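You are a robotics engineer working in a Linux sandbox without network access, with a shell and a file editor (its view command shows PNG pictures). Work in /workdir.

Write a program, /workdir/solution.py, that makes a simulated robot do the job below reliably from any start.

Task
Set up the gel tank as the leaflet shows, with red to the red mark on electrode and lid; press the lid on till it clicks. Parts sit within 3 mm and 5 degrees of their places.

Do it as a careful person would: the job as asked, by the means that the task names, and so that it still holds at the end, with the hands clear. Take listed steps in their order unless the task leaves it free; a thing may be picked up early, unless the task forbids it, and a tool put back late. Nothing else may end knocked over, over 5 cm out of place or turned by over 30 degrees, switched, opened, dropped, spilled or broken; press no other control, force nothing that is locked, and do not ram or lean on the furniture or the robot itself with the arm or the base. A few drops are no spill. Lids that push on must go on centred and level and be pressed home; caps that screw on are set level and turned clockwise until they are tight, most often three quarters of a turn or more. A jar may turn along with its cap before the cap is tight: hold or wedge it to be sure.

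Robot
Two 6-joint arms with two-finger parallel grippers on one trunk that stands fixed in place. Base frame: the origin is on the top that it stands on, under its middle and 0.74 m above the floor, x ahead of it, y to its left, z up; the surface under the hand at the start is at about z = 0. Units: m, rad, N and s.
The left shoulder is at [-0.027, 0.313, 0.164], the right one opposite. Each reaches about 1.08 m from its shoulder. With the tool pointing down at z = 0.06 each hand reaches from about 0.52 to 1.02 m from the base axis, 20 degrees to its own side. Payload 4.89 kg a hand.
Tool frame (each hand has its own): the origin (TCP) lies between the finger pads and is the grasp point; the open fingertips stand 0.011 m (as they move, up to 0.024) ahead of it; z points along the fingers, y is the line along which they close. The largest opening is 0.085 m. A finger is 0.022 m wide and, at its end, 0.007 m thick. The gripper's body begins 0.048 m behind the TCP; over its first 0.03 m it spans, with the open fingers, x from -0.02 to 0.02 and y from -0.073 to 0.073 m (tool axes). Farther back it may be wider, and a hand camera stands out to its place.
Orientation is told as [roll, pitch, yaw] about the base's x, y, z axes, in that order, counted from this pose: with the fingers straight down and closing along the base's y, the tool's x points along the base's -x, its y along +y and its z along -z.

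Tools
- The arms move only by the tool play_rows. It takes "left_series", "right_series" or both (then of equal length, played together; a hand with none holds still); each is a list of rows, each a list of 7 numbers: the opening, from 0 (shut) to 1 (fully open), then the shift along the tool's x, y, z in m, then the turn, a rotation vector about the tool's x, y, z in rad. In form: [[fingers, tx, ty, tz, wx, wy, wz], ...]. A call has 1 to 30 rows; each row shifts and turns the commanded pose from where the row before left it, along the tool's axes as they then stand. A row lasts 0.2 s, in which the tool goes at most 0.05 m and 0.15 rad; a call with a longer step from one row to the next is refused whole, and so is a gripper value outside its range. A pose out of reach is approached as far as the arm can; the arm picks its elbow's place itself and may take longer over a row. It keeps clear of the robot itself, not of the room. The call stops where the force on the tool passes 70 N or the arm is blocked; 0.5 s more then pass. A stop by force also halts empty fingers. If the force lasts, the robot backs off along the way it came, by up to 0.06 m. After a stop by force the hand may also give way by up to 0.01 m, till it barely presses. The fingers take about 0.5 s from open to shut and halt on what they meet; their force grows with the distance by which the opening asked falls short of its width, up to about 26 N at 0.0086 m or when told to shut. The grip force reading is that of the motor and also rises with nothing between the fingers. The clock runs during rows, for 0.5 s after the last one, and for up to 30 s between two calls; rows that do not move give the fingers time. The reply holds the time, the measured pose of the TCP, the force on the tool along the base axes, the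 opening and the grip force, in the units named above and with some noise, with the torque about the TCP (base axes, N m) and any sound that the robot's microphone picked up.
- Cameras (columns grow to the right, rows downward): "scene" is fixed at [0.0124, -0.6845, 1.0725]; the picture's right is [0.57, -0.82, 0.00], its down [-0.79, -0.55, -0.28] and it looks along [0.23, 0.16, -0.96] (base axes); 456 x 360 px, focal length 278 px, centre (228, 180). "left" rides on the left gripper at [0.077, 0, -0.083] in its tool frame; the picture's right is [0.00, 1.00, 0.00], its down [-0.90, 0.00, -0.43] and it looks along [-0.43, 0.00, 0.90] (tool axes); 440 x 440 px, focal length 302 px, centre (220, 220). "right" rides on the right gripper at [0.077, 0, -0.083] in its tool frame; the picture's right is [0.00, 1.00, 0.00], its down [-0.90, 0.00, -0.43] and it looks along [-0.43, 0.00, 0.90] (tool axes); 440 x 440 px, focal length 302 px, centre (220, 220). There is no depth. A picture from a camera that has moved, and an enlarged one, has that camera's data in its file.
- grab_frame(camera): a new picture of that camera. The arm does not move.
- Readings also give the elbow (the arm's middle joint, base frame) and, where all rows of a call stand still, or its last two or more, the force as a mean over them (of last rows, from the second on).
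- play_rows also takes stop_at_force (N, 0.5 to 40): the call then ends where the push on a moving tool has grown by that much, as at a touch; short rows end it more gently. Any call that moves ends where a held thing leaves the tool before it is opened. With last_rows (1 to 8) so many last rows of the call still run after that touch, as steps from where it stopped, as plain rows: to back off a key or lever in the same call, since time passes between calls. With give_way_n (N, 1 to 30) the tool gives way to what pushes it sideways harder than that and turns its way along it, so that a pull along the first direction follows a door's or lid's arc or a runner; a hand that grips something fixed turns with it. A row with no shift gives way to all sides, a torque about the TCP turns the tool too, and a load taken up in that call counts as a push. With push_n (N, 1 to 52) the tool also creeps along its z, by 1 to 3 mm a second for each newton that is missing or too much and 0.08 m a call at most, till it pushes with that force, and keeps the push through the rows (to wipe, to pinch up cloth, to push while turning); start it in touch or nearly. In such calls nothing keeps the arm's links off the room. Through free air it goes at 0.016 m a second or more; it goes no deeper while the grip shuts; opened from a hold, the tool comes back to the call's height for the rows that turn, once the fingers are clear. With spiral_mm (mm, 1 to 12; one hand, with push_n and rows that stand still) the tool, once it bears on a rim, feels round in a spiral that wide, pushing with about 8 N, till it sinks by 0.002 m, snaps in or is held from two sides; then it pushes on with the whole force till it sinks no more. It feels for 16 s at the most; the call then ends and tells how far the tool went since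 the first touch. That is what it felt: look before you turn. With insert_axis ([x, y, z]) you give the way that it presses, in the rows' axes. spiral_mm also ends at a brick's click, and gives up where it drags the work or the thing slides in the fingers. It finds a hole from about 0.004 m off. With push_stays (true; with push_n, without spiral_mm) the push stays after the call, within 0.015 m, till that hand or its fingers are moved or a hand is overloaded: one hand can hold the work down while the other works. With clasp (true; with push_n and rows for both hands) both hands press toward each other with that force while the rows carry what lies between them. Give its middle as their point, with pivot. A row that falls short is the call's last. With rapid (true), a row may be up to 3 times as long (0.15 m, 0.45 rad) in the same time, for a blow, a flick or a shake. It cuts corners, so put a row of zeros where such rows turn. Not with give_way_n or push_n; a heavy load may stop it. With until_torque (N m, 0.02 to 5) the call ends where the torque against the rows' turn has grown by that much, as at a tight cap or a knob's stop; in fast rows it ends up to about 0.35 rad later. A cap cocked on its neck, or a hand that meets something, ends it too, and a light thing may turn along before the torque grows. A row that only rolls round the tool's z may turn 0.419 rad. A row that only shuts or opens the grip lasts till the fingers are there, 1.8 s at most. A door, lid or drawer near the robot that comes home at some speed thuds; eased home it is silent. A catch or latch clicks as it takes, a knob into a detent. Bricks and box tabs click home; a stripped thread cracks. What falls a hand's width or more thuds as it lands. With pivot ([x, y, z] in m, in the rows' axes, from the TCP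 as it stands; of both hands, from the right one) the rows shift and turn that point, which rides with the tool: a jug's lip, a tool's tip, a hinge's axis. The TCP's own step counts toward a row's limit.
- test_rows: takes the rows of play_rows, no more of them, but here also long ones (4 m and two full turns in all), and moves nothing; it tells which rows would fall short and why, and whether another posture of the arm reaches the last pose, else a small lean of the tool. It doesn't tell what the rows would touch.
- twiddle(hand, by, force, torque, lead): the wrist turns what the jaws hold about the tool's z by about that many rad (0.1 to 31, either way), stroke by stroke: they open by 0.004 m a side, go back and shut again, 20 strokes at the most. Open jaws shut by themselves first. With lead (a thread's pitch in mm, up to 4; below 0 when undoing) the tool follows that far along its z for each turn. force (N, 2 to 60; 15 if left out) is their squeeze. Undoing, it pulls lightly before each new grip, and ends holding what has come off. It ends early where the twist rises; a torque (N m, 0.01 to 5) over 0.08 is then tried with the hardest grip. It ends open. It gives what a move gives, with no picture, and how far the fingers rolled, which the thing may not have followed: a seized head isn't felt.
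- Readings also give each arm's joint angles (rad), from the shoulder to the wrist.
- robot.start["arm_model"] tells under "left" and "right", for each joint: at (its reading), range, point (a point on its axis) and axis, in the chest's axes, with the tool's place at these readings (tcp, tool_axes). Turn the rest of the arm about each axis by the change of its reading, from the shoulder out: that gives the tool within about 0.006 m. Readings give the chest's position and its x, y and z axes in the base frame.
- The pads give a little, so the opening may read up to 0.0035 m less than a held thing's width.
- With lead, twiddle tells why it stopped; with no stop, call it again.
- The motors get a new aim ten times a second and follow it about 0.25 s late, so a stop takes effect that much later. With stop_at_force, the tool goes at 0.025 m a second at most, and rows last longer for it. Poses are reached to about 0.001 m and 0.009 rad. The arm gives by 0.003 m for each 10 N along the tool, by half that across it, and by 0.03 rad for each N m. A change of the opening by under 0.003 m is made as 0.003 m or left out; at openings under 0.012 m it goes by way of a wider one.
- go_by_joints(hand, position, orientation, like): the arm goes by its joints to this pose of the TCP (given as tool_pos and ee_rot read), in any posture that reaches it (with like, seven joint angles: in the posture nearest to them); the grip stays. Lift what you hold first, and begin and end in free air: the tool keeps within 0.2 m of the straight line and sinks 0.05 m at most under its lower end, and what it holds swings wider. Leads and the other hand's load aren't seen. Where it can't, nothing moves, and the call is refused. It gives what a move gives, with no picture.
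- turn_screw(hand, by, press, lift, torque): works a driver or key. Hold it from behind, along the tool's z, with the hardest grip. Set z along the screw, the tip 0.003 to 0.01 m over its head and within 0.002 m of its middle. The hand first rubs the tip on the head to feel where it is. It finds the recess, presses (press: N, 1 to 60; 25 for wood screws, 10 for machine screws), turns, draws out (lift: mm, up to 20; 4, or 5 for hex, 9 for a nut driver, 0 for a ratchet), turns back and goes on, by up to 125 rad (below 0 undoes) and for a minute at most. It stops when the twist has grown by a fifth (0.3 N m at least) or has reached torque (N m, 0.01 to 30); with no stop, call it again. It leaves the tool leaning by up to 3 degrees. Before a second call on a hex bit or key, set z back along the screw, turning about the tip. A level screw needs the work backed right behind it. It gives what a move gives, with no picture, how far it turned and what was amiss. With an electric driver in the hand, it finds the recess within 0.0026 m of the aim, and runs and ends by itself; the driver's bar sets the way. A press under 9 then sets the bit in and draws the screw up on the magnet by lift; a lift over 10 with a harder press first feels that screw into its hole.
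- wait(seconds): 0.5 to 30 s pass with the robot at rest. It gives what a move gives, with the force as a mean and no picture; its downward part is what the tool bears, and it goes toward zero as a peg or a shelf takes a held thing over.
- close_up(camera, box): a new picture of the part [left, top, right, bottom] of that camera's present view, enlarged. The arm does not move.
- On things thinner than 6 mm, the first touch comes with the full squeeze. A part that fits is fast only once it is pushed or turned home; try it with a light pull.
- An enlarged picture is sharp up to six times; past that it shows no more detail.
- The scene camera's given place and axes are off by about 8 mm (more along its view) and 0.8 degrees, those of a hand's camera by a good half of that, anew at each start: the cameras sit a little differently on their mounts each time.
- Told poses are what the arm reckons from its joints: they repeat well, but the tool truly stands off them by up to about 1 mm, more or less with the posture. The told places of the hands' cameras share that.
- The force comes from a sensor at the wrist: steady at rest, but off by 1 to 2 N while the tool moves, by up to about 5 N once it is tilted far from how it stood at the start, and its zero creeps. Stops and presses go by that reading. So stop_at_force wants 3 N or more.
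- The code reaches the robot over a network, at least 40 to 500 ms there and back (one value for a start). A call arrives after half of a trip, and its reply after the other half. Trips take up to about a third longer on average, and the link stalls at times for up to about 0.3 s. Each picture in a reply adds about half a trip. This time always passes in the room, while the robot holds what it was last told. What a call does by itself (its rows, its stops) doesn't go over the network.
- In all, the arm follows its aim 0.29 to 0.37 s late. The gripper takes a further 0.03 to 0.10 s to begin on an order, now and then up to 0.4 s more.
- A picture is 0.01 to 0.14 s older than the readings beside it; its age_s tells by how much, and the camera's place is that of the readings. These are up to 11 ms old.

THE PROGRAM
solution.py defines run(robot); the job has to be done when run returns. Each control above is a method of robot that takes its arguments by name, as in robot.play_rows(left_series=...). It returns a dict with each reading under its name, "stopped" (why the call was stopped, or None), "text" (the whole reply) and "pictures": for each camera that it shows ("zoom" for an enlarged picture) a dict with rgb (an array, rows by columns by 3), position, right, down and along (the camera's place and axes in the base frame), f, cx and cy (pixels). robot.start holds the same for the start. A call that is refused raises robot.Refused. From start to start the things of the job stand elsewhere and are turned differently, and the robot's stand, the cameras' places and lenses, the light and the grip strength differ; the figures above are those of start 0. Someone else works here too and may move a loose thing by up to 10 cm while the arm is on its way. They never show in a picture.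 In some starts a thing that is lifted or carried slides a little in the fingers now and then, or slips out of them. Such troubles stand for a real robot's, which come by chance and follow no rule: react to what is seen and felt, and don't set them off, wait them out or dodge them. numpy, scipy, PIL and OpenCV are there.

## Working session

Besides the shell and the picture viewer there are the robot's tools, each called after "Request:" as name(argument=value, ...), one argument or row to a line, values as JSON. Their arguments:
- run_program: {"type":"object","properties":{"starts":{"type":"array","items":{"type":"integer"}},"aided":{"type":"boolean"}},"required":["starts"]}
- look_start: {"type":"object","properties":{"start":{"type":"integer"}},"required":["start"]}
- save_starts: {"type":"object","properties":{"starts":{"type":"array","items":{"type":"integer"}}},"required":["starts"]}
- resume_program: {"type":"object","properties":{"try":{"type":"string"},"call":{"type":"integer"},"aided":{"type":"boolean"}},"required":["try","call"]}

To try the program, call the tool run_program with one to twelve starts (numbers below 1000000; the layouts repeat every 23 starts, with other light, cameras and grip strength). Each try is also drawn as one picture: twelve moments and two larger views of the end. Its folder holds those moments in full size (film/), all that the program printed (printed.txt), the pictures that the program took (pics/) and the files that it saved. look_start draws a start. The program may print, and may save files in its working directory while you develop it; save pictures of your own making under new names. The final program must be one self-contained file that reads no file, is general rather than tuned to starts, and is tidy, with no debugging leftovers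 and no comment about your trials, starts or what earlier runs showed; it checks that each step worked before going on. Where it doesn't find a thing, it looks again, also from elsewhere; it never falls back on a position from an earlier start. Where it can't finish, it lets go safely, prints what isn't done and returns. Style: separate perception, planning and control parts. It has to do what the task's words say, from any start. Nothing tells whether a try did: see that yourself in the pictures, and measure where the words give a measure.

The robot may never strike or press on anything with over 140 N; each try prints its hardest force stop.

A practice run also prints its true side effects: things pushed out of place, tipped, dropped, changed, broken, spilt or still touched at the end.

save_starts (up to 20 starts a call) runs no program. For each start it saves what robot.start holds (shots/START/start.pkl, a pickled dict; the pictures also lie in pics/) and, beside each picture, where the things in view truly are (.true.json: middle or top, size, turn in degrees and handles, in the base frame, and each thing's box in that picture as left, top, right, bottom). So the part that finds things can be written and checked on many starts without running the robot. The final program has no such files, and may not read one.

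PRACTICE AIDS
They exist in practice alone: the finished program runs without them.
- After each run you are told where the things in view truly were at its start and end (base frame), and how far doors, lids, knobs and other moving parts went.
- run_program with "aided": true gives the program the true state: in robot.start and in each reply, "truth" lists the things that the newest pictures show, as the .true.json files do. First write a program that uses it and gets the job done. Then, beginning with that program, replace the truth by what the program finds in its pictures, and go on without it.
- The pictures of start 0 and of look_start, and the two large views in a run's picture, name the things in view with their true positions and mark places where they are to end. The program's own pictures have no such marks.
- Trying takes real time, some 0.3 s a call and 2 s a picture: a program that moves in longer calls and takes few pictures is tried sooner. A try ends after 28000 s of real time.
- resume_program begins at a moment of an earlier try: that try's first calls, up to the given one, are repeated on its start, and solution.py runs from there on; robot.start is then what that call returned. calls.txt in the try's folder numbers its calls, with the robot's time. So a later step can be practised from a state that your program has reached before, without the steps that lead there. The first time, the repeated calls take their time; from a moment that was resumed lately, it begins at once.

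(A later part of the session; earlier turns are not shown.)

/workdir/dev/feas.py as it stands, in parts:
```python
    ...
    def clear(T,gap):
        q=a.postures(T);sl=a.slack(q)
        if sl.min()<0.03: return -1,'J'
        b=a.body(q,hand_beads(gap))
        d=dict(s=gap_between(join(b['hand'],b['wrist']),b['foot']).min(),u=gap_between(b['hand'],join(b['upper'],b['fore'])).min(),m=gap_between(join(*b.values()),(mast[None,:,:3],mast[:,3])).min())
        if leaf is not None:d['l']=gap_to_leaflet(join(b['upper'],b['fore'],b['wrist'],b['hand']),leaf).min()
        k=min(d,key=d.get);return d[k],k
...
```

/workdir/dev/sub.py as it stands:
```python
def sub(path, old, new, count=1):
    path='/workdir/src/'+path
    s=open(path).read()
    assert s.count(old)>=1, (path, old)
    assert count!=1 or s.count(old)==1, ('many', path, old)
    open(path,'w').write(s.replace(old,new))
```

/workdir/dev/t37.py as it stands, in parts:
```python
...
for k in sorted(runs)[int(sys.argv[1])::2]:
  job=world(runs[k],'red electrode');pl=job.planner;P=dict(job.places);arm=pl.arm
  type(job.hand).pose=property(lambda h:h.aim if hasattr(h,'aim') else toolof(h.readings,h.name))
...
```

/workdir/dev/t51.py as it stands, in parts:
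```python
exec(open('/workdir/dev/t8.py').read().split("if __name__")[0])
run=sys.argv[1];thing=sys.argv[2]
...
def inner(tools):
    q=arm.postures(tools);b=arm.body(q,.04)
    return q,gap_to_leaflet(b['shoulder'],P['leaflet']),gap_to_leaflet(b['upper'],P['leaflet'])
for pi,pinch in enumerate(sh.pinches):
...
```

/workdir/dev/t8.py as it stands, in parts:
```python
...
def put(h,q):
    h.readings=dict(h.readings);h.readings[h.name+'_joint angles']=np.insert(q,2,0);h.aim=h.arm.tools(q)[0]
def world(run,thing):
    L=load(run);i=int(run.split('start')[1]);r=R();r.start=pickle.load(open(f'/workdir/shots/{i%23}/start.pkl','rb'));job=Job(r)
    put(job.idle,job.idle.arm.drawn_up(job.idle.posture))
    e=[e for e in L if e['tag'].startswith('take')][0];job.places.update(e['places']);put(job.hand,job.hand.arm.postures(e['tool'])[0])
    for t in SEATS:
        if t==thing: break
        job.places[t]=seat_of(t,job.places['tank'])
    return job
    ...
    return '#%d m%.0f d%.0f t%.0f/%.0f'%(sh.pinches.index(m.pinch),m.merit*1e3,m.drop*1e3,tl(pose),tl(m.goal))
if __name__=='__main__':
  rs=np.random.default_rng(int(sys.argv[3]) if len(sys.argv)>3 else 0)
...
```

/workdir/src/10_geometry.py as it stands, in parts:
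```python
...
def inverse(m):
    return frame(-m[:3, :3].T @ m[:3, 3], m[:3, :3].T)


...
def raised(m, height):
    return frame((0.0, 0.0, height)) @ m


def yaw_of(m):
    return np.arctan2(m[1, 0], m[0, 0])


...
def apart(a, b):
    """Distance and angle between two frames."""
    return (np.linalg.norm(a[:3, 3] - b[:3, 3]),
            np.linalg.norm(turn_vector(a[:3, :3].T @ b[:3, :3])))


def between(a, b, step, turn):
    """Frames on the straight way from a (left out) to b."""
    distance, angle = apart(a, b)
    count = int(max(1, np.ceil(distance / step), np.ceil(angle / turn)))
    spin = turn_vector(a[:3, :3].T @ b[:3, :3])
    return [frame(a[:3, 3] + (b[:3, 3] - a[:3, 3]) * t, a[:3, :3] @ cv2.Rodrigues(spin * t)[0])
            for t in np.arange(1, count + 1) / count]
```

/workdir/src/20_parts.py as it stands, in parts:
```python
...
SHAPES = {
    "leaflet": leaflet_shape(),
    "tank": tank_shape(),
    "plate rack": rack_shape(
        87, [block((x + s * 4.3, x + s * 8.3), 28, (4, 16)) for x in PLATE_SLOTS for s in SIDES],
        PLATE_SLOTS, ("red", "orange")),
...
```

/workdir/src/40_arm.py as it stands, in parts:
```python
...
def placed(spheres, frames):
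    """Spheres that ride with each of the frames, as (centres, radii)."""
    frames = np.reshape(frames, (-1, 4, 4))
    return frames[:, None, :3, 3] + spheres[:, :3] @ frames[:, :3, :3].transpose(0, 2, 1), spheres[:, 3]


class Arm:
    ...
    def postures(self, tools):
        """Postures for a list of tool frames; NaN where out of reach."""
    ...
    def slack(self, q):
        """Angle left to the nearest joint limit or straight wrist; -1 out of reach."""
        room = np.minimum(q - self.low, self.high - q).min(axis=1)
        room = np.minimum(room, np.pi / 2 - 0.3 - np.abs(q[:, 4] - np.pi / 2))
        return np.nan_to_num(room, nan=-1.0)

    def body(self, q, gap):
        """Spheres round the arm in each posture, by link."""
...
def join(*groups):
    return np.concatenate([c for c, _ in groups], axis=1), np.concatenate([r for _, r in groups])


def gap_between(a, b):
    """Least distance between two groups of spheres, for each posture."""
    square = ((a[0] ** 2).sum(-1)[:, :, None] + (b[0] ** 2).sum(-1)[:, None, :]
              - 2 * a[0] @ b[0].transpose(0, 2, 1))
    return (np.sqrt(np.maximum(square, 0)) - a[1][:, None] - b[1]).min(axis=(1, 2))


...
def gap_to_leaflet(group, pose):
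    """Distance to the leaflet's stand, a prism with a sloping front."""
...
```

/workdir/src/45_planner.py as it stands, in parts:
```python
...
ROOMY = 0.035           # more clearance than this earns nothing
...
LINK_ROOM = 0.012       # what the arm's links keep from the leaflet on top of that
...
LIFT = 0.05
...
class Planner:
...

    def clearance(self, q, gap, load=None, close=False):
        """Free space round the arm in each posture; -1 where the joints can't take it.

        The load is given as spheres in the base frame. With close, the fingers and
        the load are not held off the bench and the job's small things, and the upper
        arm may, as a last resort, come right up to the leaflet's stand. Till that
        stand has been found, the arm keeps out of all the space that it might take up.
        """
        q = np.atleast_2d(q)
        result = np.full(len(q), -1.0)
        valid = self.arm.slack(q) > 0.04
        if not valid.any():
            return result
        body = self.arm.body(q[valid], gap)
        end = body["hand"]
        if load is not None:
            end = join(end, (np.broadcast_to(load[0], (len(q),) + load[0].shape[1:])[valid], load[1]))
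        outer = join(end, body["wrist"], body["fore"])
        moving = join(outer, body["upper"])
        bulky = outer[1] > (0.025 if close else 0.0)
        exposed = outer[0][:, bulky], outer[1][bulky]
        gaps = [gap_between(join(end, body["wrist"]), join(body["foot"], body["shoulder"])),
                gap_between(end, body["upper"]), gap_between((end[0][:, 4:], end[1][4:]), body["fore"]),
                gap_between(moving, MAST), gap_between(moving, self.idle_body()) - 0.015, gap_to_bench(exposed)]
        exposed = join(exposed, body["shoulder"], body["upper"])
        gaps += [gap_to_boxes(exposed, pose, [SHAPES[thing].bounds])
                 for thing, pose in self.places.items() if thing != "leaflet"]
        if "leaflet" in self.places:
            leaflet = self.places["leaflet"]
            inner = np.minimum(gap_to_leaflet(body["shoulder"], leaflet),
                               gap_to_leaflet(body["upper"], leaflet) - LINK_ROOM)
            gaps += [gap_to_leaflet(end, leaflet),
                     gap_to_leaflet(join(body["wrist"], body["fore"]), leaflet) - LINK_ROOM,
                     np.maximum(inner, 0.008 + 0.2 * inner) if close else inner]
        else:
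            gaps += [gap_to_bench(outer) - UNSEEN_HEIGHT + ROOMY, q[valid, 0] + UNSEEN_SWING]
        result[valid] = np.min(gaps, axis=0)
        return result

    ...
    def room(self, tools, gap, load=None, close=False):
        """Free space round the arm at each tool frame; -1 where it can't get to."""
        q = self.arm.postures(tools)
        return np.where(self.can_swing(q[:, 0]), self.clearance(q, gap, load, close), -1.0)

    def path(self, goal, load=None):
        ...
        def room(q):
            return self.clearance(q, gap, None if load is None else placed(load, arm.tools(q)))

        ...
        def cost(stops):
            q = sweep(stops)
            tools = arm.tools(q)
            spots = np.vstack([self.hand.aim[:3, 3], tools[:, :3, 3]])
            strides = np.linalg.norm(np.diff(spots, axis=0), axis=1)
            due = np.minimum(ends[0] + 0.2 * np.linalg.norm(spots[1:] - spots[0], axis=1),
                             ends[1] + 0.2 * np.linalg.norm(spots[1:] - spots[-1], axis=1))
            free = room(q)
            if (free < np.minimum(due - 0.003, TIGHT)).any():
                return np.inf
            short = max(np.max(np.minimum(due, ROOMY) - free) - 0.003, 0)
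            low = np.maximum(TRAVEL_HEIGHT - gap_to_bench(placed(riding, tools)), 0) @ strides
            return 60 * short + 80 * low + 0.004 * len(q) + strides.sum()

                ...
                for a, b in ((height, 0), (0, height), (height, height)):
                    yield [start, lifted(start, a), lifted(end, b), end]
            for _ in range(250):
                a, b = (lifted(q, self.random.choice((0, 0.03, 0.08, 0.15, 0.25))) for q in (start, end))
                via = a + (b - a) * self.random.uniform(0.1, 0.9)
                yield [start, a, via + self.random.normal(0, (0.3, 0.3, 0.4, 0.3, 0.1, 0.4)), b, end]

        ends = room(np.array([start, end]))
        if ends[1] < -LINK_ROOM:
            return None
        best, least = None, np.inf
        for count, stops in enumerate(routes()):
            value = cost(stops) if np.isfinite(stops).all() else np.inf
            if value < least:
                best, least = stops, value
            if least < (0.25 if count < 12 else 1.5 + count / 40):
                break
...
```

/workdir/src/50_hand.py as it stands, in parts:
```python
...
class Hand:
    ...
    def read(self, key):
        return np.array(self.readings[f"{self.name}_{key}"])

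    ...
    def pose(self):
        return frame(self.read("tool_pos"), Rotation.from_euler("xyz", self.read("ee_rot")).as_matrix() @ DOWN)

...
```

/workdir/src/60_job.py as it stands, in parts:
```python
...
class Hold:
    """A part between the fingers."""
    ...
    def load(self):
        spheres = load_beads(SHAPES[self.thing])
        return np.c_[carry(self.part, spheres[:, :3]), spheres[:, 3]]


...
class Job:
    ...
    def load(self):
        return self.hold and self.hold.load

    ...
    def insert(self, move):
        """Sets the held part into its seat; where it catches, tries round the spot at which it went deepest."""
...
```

```bash
cd /workdir && export OMP_NUM_THREADS=1 OPENBLAS_NUM_THREADS=1 && cat > dev/t52.py <<'E'
exec(open('/workdir/dev/t8.py').read().split("if __name__")[0])
run=sys.argv[1];thing=sys.argv[2]
job=world(run,thing);pl=job.planner;P=job.places;arm=pl.arm;pose=P[thing];sh=SHAPES[thing]
L=load(run);i=[k for k,e in enumerate(L) if e['hold'] and e['hold'][0]==thing][0];e=L[i]
P.clear();P.update(e['places']);part=e['hold'][1];pose=L[i-1]['places'][thing]
start=raised(pose@inverse(part),LIFT);put(job.hand,arm.postures(start)[0]);job.hand.opening=0.0
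hold=Hold(thing,None,part,pose)
path=pl.path(e['tool'],hold.load);F=P['leaflet']
for T in [start]+path:
    q=arm.postures(T);b=arm.body(q,.014)
    print((T[:3,3]*1e3).round(),'yaw %.0f'%np.degrees(yaw_of(T@part)),{k:round(gap_to_leaflet(b[k],F)[0]*1e3) for k in ('shoulder','upper','fore','wrist','hand')},'load %.0f'%(gap_to_leaflet(placed(hold.load,T),F)[0]*1e3),'all %.0f'%(pl.clearance(q,0.0,placed(hold.load,T))[0]*1e3))
E
python3 dev/t52.py 028_start2002 lid | head -16
```

```text
[654. 698. 123.] yaw 1 {'shoulder': -2, 'upper': 4, 'fore': 76, 'wrist': 69, 'hand': 55} load 32 all -8
[661. 673. 129.] yaw 9 {'shoulder': 3, 'upper': 10, 'fore': 78, 'wrist': 72, 'hand': 56} load 15 all -2
[667. 648. 135.] yaw 16 {'shoulder': 8, 'upper': 15, 'fore': 83, 'wrist': 76, 'hand': 72} load 11 all 3
[672. 623. 141.] yaw 24 {'shoulder': 13, 'upper': 21, 'fore': 91, 'wrist': 81, 'hand': 96} load 7 all 7
[675. 597. 147.] yaw 32 {'shoulder': 18, 'upper': 26, 'fore': 101, 'wrist': 88, 'hand': 121} load 33 all 14
[678. 572. 152.] yaw 40 {'shoulder': 21, 'upper': 31, 'fore': 113, 'wrist': 98, 'hand': 129} load 66 all 19
[680. 547. 158.] yaw 47 {'shoulder': 23, 'upper': 37, 'fore': 125, 'wrist': 110, 'hand': 141} load 93 all 23
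[680. 521. 164.] yaw 55 {'shoulder': 25, 'upper': 42, 'fore': 138, 'wrist': 123, 'hand': 155} load 114 all 25
[680. 496. 169.] yaw 63 {'shoulder': 26, 'upper': 48, 'fore': 151, 'wrist': 137, 'hand': 170} load 126 all 26
[678. 471. 175.] yaw 71 {'shoulder': 28, 'upper': 53, 'fore': 165, 'wrist': 152, 'hand': 187} load 129 all 28
[675. 446. 180.] yaw 78 {'shoulder': 30, 'upper': 58, 'fore': 178, 'wrist': 166, 'hand': 204} load 125 all 30
[672. 422. 185.] yaw 86 {'shoulder': 32, 'upper': 63, 'fore': 191, 'wrist': 180, 'hand': 221} load 126 all 32
[667. 397. 191.] yaw 94 {'shoulder': 34, 'upper': 68, 'fore': 202, 'wrist': 194, 'hand': 237} load 134 all 34
[661. 374. 196.] yaw 102 {'shoulder': 35, 'upper': 73, 'fore': 211, 'wrist': 207, 'hand': 253} load 145 all 35
[654. 350. 201.] yaw 109 {'shoulder': 37, 'upper': 78, 'fore': 219, 'wrist': 221, 'hand': 268} load 157 all 37
[647. 327. 206.] yaw 117 {'shoulder': 39, 'upper': 83, 'fore': 226, 'wrist': 233, 'hand': 282} load 169 all 39
```

```bash
cd /workdir && export OMP_NUM_THREADS=1 OPENBLAS_NUM_THREADS=1 && cp src/45_planner.py old/45_planner_single.py && grep -n "clearance(" src/*.py && cat > dev/e.py <<'E'
import sys;sys.path.insert(0,'/workdir/dev')
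from sub import sub
f='45_planner.py'
sub(f,'''    def clearance(self, q, gap, load=None, close=False):
        """Free space round the arm in each posture; -1 where the joints can't take it.
''','''    def clearances(self, q, gap, load=None, close=False):
        """Free space in each posture, a column for each way of colliding; -1 where the joints can't take it.
''')
sub(f,'''        result = np.full(len(q), -1.0)
        valid = self.arm.slack(q) > 0.04
        if not valid.any():
            return result
''','''        valid = self.arm.slack(q) > 0.0
        if not valid.any():
            return np.full((len(q), 1), -1.0)
''')
sub(f,'''        gaps = [gap_between(join(end, body["wrist"]), join(body["foot"], body["shoulder"])),
''','''        gaps = [self.arm.slack(q[valid]) - ROOMY,
                gap_between(join(end, body["wrist"]), join(body["foot"], body["shoulder"])),
''')
sub(f,'''        result[valid] = np.min(gaps, axis=0)
''','''        result = np.full((len(q), len(gaps)), -1.0)
        result[valid] = np.transpose(gaps)
''')
sub(f,'self.clearance(q, gap, load, close), -1.0)','self.clearances(q, gap, load, close).min(axis=1), -1.0)')
sub(f,'return self.clearance(q, gap, None if','return self.clearances(q, gap, None if')
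sub(f,'''            due = np.minimum(ends[0] + 0.2 * np.linalg.norm(spots[1:] - spots[0], axis=1),
                             ends[1] + 0.2 * np.linalg.norm(spots[1:] - spots[-1], axis=1))
''','''            due = np.minimum(ends[0] + 0.2 * np.linalg.norm(spots[1:] - spots[0], axis=1, keepdims=True),
                             ends[1] + 0.2 * np.linalg.norm(spots[1:] - spots[-1], axis=1, keepdims=True))
''')
sub(f,'if ends[1] < -LINK_ROOM:','if ends[1].min() < -LINK_ROOM:')
E
python3 dev/e.py && sed -i 's/pl.clearance(q,0.0,placed(hold.load,T))\[0\]/pl.clearances(q,0.0,placed(hold.load,T))[0].min()/' dev/t52.py && python3 dev/t52.py 028_start2002 lid | head -12
cat > dev/t53.py <<'E'
# old (one clearance) against new (a clearance a pair) paths on logged moves
exec(open('/workdir/dev/t8.py').read().split("if __name__")[0])
New=Planner;G=dict(globals());exec(open('/workdir/old/45_planner_single.py').read(),G);Old=G['Planner']
runs={}
for d in sorted(glob.glob('/workdir/runs/01[7-8]_start*/log.pkl')+glob.glob('/workdir/runs/02[0-8]_start*/log.pkl')):
    n=d.split('/')[-2];runs[int(n.split('start')[1])%23]=n
for k in sorted(runs)[int(sys.argv[1])::2]:
    run=runs[k];job=world(run,'red electrode');arm=job.hand.arm;L=load(run);res={Old:[],New:[]}
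    for a,b in zip(L[:-1],L[1:]):
        if apart(a['tool'],b['tool'])[0]<.03: continue
        job.places.clear();job.places.update(b['places']);ld=None;start=a['tool'];job.hand.opening=b['gap']
        if b['hold']:
            t,part=b['hold'];ld=Hold(t,None,part,None).load
            if not a['hold']:
                if t not in a['places']: continue
                start=raised(a['places'][t]@inverse(part),LIFT)
        q0=arm.postures(start)[0]
        if not np.isfinite(q0).all(): continue
        put(job.hand,q0)
        for C in res:
            t0=time.time();path=C(job.hand,job.idle,job.places).path(b['tool'],ld);dt=time.time()-t0
            if path is None: res[C].append((1,dt,0,0,0));continue
            T=np.array([m for x,y in zip([start]+path[:-1],path) for m in between(x,y,.008,.03)])
            c=New(job.hand,job.idle,job.places).clearances(arm.postures(T),b['gap'],None if ld is None else placed(ld,T))
            dip=np.minimum(np.minimum(c[0],c[-1]),ROOMY)-c.min(axis=0)
            res[C].append((0,dt,len(path),dip[1:].max(),c.min(axis=0)[1:][dip[1:].argmax()]))
    s=''
    for C,r in res.items():
        r=np.array(r);s+=' | fail %d time %.1f/%.1f rows %d dips>10mm %d worst dip %.0f to %.0f'%(r[:,0].sum(),r[:,1].sum(),r[:,1].max(),r[:,2].sum(),(r[:,3]>.01).sum(),r[:,3].max()*1e3,r[r[:,3].argmax(),4]*1e3)
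    print(k,run,len(r),s,flush=True)
E
(python3 dev/t53.py 0 > dev/o0.txt 2>&1 &) ; python3 dev/t53.py 1 > dev/o1.txt 2>&1; sleep 20; sort -n dev/o0.txt dev/o1.txt
```

```text
src/45_planner.py:124:    def clearance(self, q, gap, load=None, close=False):
src/45_planner.py:175:        return np.where(self.can_swing(q[:, 0]), self.clearance(q, gap, load, close), -1.0)
src/45_planner.py:189:            return self.clearance(q, gap, None if load is None else placed(load, arm.tools(q)))
[654. 698. 123.] yaw 1 {'shoulder': -2, 'upper': 4, 'fore': 76, 'wrist': 69, 'hand': 55} load 32 all -8
[667. 671. 145.] yaw 8 {'shoulder': 4, 'upper': 12, 'fore': 88, 'wrist': 81, 'hand': 63} load 21 all -0
[678. 642. 166.] yaw 16 {'shoulder': 9, 'upper': 19, 'fore': 104, 'wrist': 95, 'hand': 89} load 29 all 7
[687. 613. 187.] yaw 23 {'shoulder': 15, 'upper': 27, 'fore': 122, 'wrist': 110, 'hand': 123} load 42 all 15
[694. 583. 209.] yaw 31 {'shoulder': 20, 'upper': 34, 'fore': 141, 'wrist': 129, 'hand': 161} load 79 all 20
[699. 552. 230.] yaw 38 {'shoulder': 22, 'upper': 41, 'fore': 160, 'wrist': 148, 'hand': 185} load 123 all 22
[702. 521. 251.] yaw 46 {'shoulder': 24, 'upper': 49, 'fore': 179, 'wrist': 168, 'hand': 209} load 167 all 24
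[703. 490. 272.] yaw 54 {'shoulder': 26, 'upper': 56, 'fore': 197, 'wrist': 187, 'hand': 235} load 207 all 26
[702. 459. 293.] yaw 61 {'shoulder': 28, 'upper': 63, 'fore': 214, 'wrist': 205, 'hand': 262} load 236 all 28
[698. 427. 314.] yaw 68 {'shoulder': 30, 'upper': 70, 'fore': 230, 'wrist': 222, 'hand': 289} load 251 all 30
[692. 396. 335.] yaw 75 {'shoulder': 32, 'upper': 76, 'fore': 244, 'wrist': 239, 'hand': 315} load 261 all 32
[684. 366. 355.] yaw 82 {'shoulder': 34, 'upper': 83, 'fore': 254, 'wrist': 254, 'hand': 339} load 274 all 34
0 028_start2047 49  | fail 0 time 4.5/0.3 rows 686 dips>10mm 0 worst dip 1 to 34 | fail 0 time 4.5/0.4 rows 686 dips>10mm 0 worst dip 1 to 34
1 028_start2002 38  | fail 0 time 3.1/0.4 rows 429 dips>10mm 1 worst dip 22 to 6 | fail 0 time 3.3/0.6 rows 434 dips>10mm 0 worst dip 9 to 20
2 028_start2049 36  | fail 0 time 2.6/0.1 rows 388 dips>10mm 0 worst dip 5 to 30 | fail 0 time 2.7/0.1 rows 388 dips>10mm 0 worst dip 5 to 30
3 028_start2004 36  | fail 0 time 2.6/0.2 rows 393 dips>10mm 0 worst dip 4 to 31 | fail 0 time 2.6/0.2 rows 398 dips>10mm 0 worst dip 4 to 31
4 022_start142 35  | fail 0 time 2.8/0.3 rows 417 dips>10mm 0 worst dip 2 to 33 | fail 0 time 2.8/0.3 rows 417 dips>10mm 0 worst dip 2 to 33
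5 022_start166 37  | fail 0 time 2.8/0.2 rows 434 dips>10mm 1 worst dip 12 to 23 | fail 0 time 2.8/0.2 rows 436 dips>10mm 1 worst dip 12 to 23
6 028_start2030 48  | fail 0 time 3.8/0.3 rows 561 dips>10mm 0 worst dip 4 to 31 | fail 0 time 3.8/0.3 rows 561 dips>10mm 0 worst dip 4 to 31
7 022_start122 36  | fail 0 time 3.5/0.5 rows 482 dips>10mm 2 worst dip 29 to 6 | fail 0 time 3.5/0.5 rows 482 dips>10mm 2 worst dip 29 to 6
8 028_start2055 35  | fail 0 time 2.8/0.2 rows 502 dips>10mm 0 worst dip 2 to 33 | fail 0 time 2.8/0.2 rows 502 dips>10mm 0 worst dip 2 to 33
9 020_start147 52  | fail 1 time 3.8/0.3 rows 600 dips>10mm 0 worst dip 1 to 26 | fail 1 time 3.8/0.3 rows 600 dips>10mm 0 worst dip 1 to 26
10 017_start102 51  | fail 0 time 3.2/0.2 rows 595 dips>10mm 0 worst dip 4 to 31 | fail 0 time 3.2/0.2 rows 595 dips>10mm 0 worst dip 4 to 31
11 022_start172 41  | fail 0 time 2.8/0.6 rows 520 dips>10mm 1 worst dip 21 to 14 | fail 0 time 2.8/0.6 rows 520 dips>10mm 1 worst dip 21 to 14
12 017_start104 30  | fail 2 time 1.8/0.1 rows 426 dips>10mm 0 worst dip 1 to 23 | fail 2 time 1.8/0.1 rows 426 dips>10mm 0 worst dip 1 to 23
13 028_start2014 37  | fail 0 time 2.1/0.1 rows 463 dips>10mm 0 worst dip 1 to 25 | fail 0 time 2.2/0.2 rows 464 dips>10mm 0 worst dip 1 to 33
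14 017_start106 41  | fail 2 time 2.2/0.1 rows 402 dips>10mm 0 worst dip 5 to 30 | fail 2 time 2.2/0.1 rows 402 dips>10mm 0 worst dip 2 to 33
15 028_start2016 38  | fail 0 time 4.0/0.9 rows 546 dips>10mm 2 worst dip 28 to 7 | fail 0 time 4.0/0.9 rows 546 dips>10mm 2 worst dip 28 to 7
16 022_start131 35  | fail 0 time 2.1/0.1 rows 370 dips>10mm 0 worst dip 6 to 29 | fail 0 time 2.1/0.1 rows 371 dips>10mm 0 worst dip 3 to 32
17 017_start109 41  | fail 1 time 2.8/0.3 rows 425 dips>10mm 0 worst dip 2 to 33 | fail 1 time 2.8/0.3 rows 425 dips>10mm 0 worst dip 2 to 33
18 028_start2042 42  | fail 0 time 2.7/0.3 rows 407 dips>10mm 0 worst dip 4 to 31 | fail 0 time 2.7/0.3 rows 409 dips>10mm 0 worst dip 4 to 31
19 028_start2043 35  | fail 1 time 2.4/0.2 rows 472 dips>10mm 0 worst dip 3 to 32 | fail 1 time 2.4/0.2 rows 472 dips>10mm 0 worst dip 3 to 32
20 020_start135 51  | fail 0 time 3.0/0.2 rows 493 dips>10mm 0 worst dip 4 to 31 | fail 0 time 3.0/0.2 rows 493 dips>10mm 0 worst dip 4 to 31
21 028_start2022 63  | fail 0 time 4.1/0.2 rows 766 dips>10mm 0 worst dip 5 to 29 | fail 0 time 4.2/0.2 rows 766 dips>10mm 0 worst dip 1 to 34
22 022_start160 38  | fail 0 time 2.2/0.2 rows 420 dips>10mm 0 worst dip 3 to 32 | fail 0 time 2.3/0.2 rows 420 dips>10mm 0 worst dip 3 to 32
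```

```bash
cd /workdir && cat dev/build.sh && dev/build.sh && wc solution.py && awk 'length>120' solution.py | wc -l && python3 -c "import ast,sys; ast.parse(open('solution.py').read()); print('ok')" && grep -n -i -E "open\(|pickle|truth|debug|trial|layout|start [0-9]" solution.py | head -20
```

```text
#!/bin/bash
# usage: build.sh            -> final program
#        build.sh dev [expr] -> with logging wrapper; expr(r) gives the parts to drop on purpose
cd /workdir; cat src/*.py > solution.py
if [ "$1" = dev ]; then cat dev/wrap.py >> solution.py; echo "CHOOSE = lambda r: ${2:-[]}" >> solution.py; fi
python3 -c "exec(open('solution.py').read())" && wc -l solution.py
2202 solution.py
  2202  13197 110106 solution.py
0
ok
647:        trial = start + np.r_[np.zeros((1, 6)), 1.2 * random.normal(size=(0 if stage else 48, 6))]
651:            votes, misses = agreement(steps - ((trial - start) @ slope.T)[..., None], weights, width)
653:            trial += np.linalg.solve((pull[:, None] * slope.T) @ slope + np.eye(6),
654:                                     ((pull * misses) @ slope - trial)[..., None])[..., 0]
655:        best = np.argmax(share * 2.25 * votes.sum(axis=1) - 0.5 * (trial ** 2).sum(axis=1))
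656:        twist = trial[best] * spread
819:        """Poses about a point that cover the colours best, found by trial and betterment."""
832:            trials = np.repeat(poses, 24, axis=0)
833:            trials = scattered(trials, 0.005 * size, random.normal(0, 0.25 * size, (len(trials), 3)))
834:            trials = np.concatenate([poses[:, None], trials.reshape(len(poses), -1, 4, 4)], axis=1)
835:            scores = self.score(trials.reshape(-1, 4, 4)).reshape(len(poses), -1)
836:            poses = trials[np.arange(len(poses)), scores.argmax(axis=1)]
```

```bash
cd /workdir && ls && ls src dev && diff old/45_planner_single.py src/45_planner.py
```

```text
dev
old
pics
runs
shots
solution.py
src
start0
dev:
aided1.py
base0.py
brief.sh
build.sh
cal_010_start1.pkl
cal_010_start6.pkl
cal_011_start0.pkl
cal_011_start10.pkl
cal_011_start11.pkl
cal_011_start12.pkl
cal_011_start13.pkl
cal_011_start2.pkl
cal_011_start3.pkl
cal_011_start4.pkl
cal_011_start5.pkl
cal_011_start7.pkl
cal_011_start8.pkl
cal_011_start9.pkl
e.py
e1.py
e2.py
e3.py
e4.py
env.py
feas.py
held.pkl
held2.pkl
lay.py
leaf.py
leaf2.py
lids.pkl
logs.py
m.png
m1.png
m1.py
m2.png
m2.py
m3.png
m3.py
m4.png
m4.py
mast.py
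meas.py
mont.py
mos.py
o0.txt
o1.txt
ortho.py
p1.py
p1008.pkl
p2.py
p3.py
p4.py
p5.py
p6.py
p7.py
p8.py
p9.py
q.pkl
q2.pkl
q3.pkl
r0.pkl
r1.pkl
show.py
showlog.py
sub.py
t1.py
t10.py
t11.py
t12.py
t13.py
t14.py
t15.py
t16.py
t17.py
t18.py
t19.py
t2.py
t20.py
t21.py
t22.py
t23.py
t24.py
t25.py
t26.py
t27.py
t28.py
t29.py
t3.py
t30.py
t31.py
t32.py
t33.py
t34.py
t35.py
t36.py
t37.py
t38.py
t39.py
t4.py
t40.py
t41.py
t42.py
t43.py
t44.py
t45.py
t46.py
t47.py
t48.py
t49.py
t5.py
t50.py
t51.py
t52.py
t53.py
t6.py
t7.py
t8.py
t9.py
wrap.py

src:
00_head.py
10_geometry.py
20_parts.py
30_perception.py
35_scene.py
40_arm.py
45_planner.py
50_hand.py
60_job.py
124,125c124,125
<     def clearance(self, q, gap, load=None, close=False):
<         """Free space round the arm in each posture; -1 where the joints can't take it.
---
>     def clearances(self, q, gap, load=None, close=False):
>         """Free space in each posture, a column for each way of colliding; -1 where the joints can't take it.
133,134c133
<         result = np.full(len(q), -1.0)
<         valid = self.arm.slack(q) > 0.04
---
>         valid = self.arm.slack(q) > 0.0
136c135
<             return result
---
>             return np.full((len(q), 1), -1.0)
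145c144,145
<         gaps = [gap_between(join(end, body["wrist"]), join(body["foot"], body["shoulder"])),
---
>         gaps = [self.arm.slack(q[valid]) - ROOMY,
>                 gap_between(join(end, body["wrist"]), join(body["foot"], body["shoulder"])),
160c160,161
<         result[valid] = np.min(gaps, axis=0)
---
>         result = np.full((len(q), len(gaps)), -1.0)
>         result[valid] = np.transpose(gaps)
175c176
<         return np.where(self.can_swing(q[:, 0]), self.clearance(q, gap, load, close), -1.0)
---
>         return np.where(self.can_swing(q[:, 0]), self.clearances(q, gap, load, close).min(axis=1), -1.0)
189c190
<             return self.clearance(q, gap, None if load is None else placed(load, arm.tools(q)))
---
>             return self.clearances(q, gap, None if load is None else placed(load, arm.tools(q)))
200,201c201,202
<             due = np.minimum(ends[0] + 0.2 * np.linalg.norm(spots[1:] - spots[0], axis=1),
<                              ends[1] + 0.2 * np.linalg.norm(spots[1:] - spots[-1], axis=1))
---
>             due = np.minimum(ends[0] + 0.2 * np.linalg.norm(spots[1:] - spots[0], axis=1, keepdims=True),
>                              ends[1] + 0.2 * np.linalg.norm(spots[1:] - spots[-1], axis=1, keepdims=True))
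227c228
<         if ends[1] < -LINK_ROOM:
---
>         if ends[1].min() < -LINK_ROOM:
```

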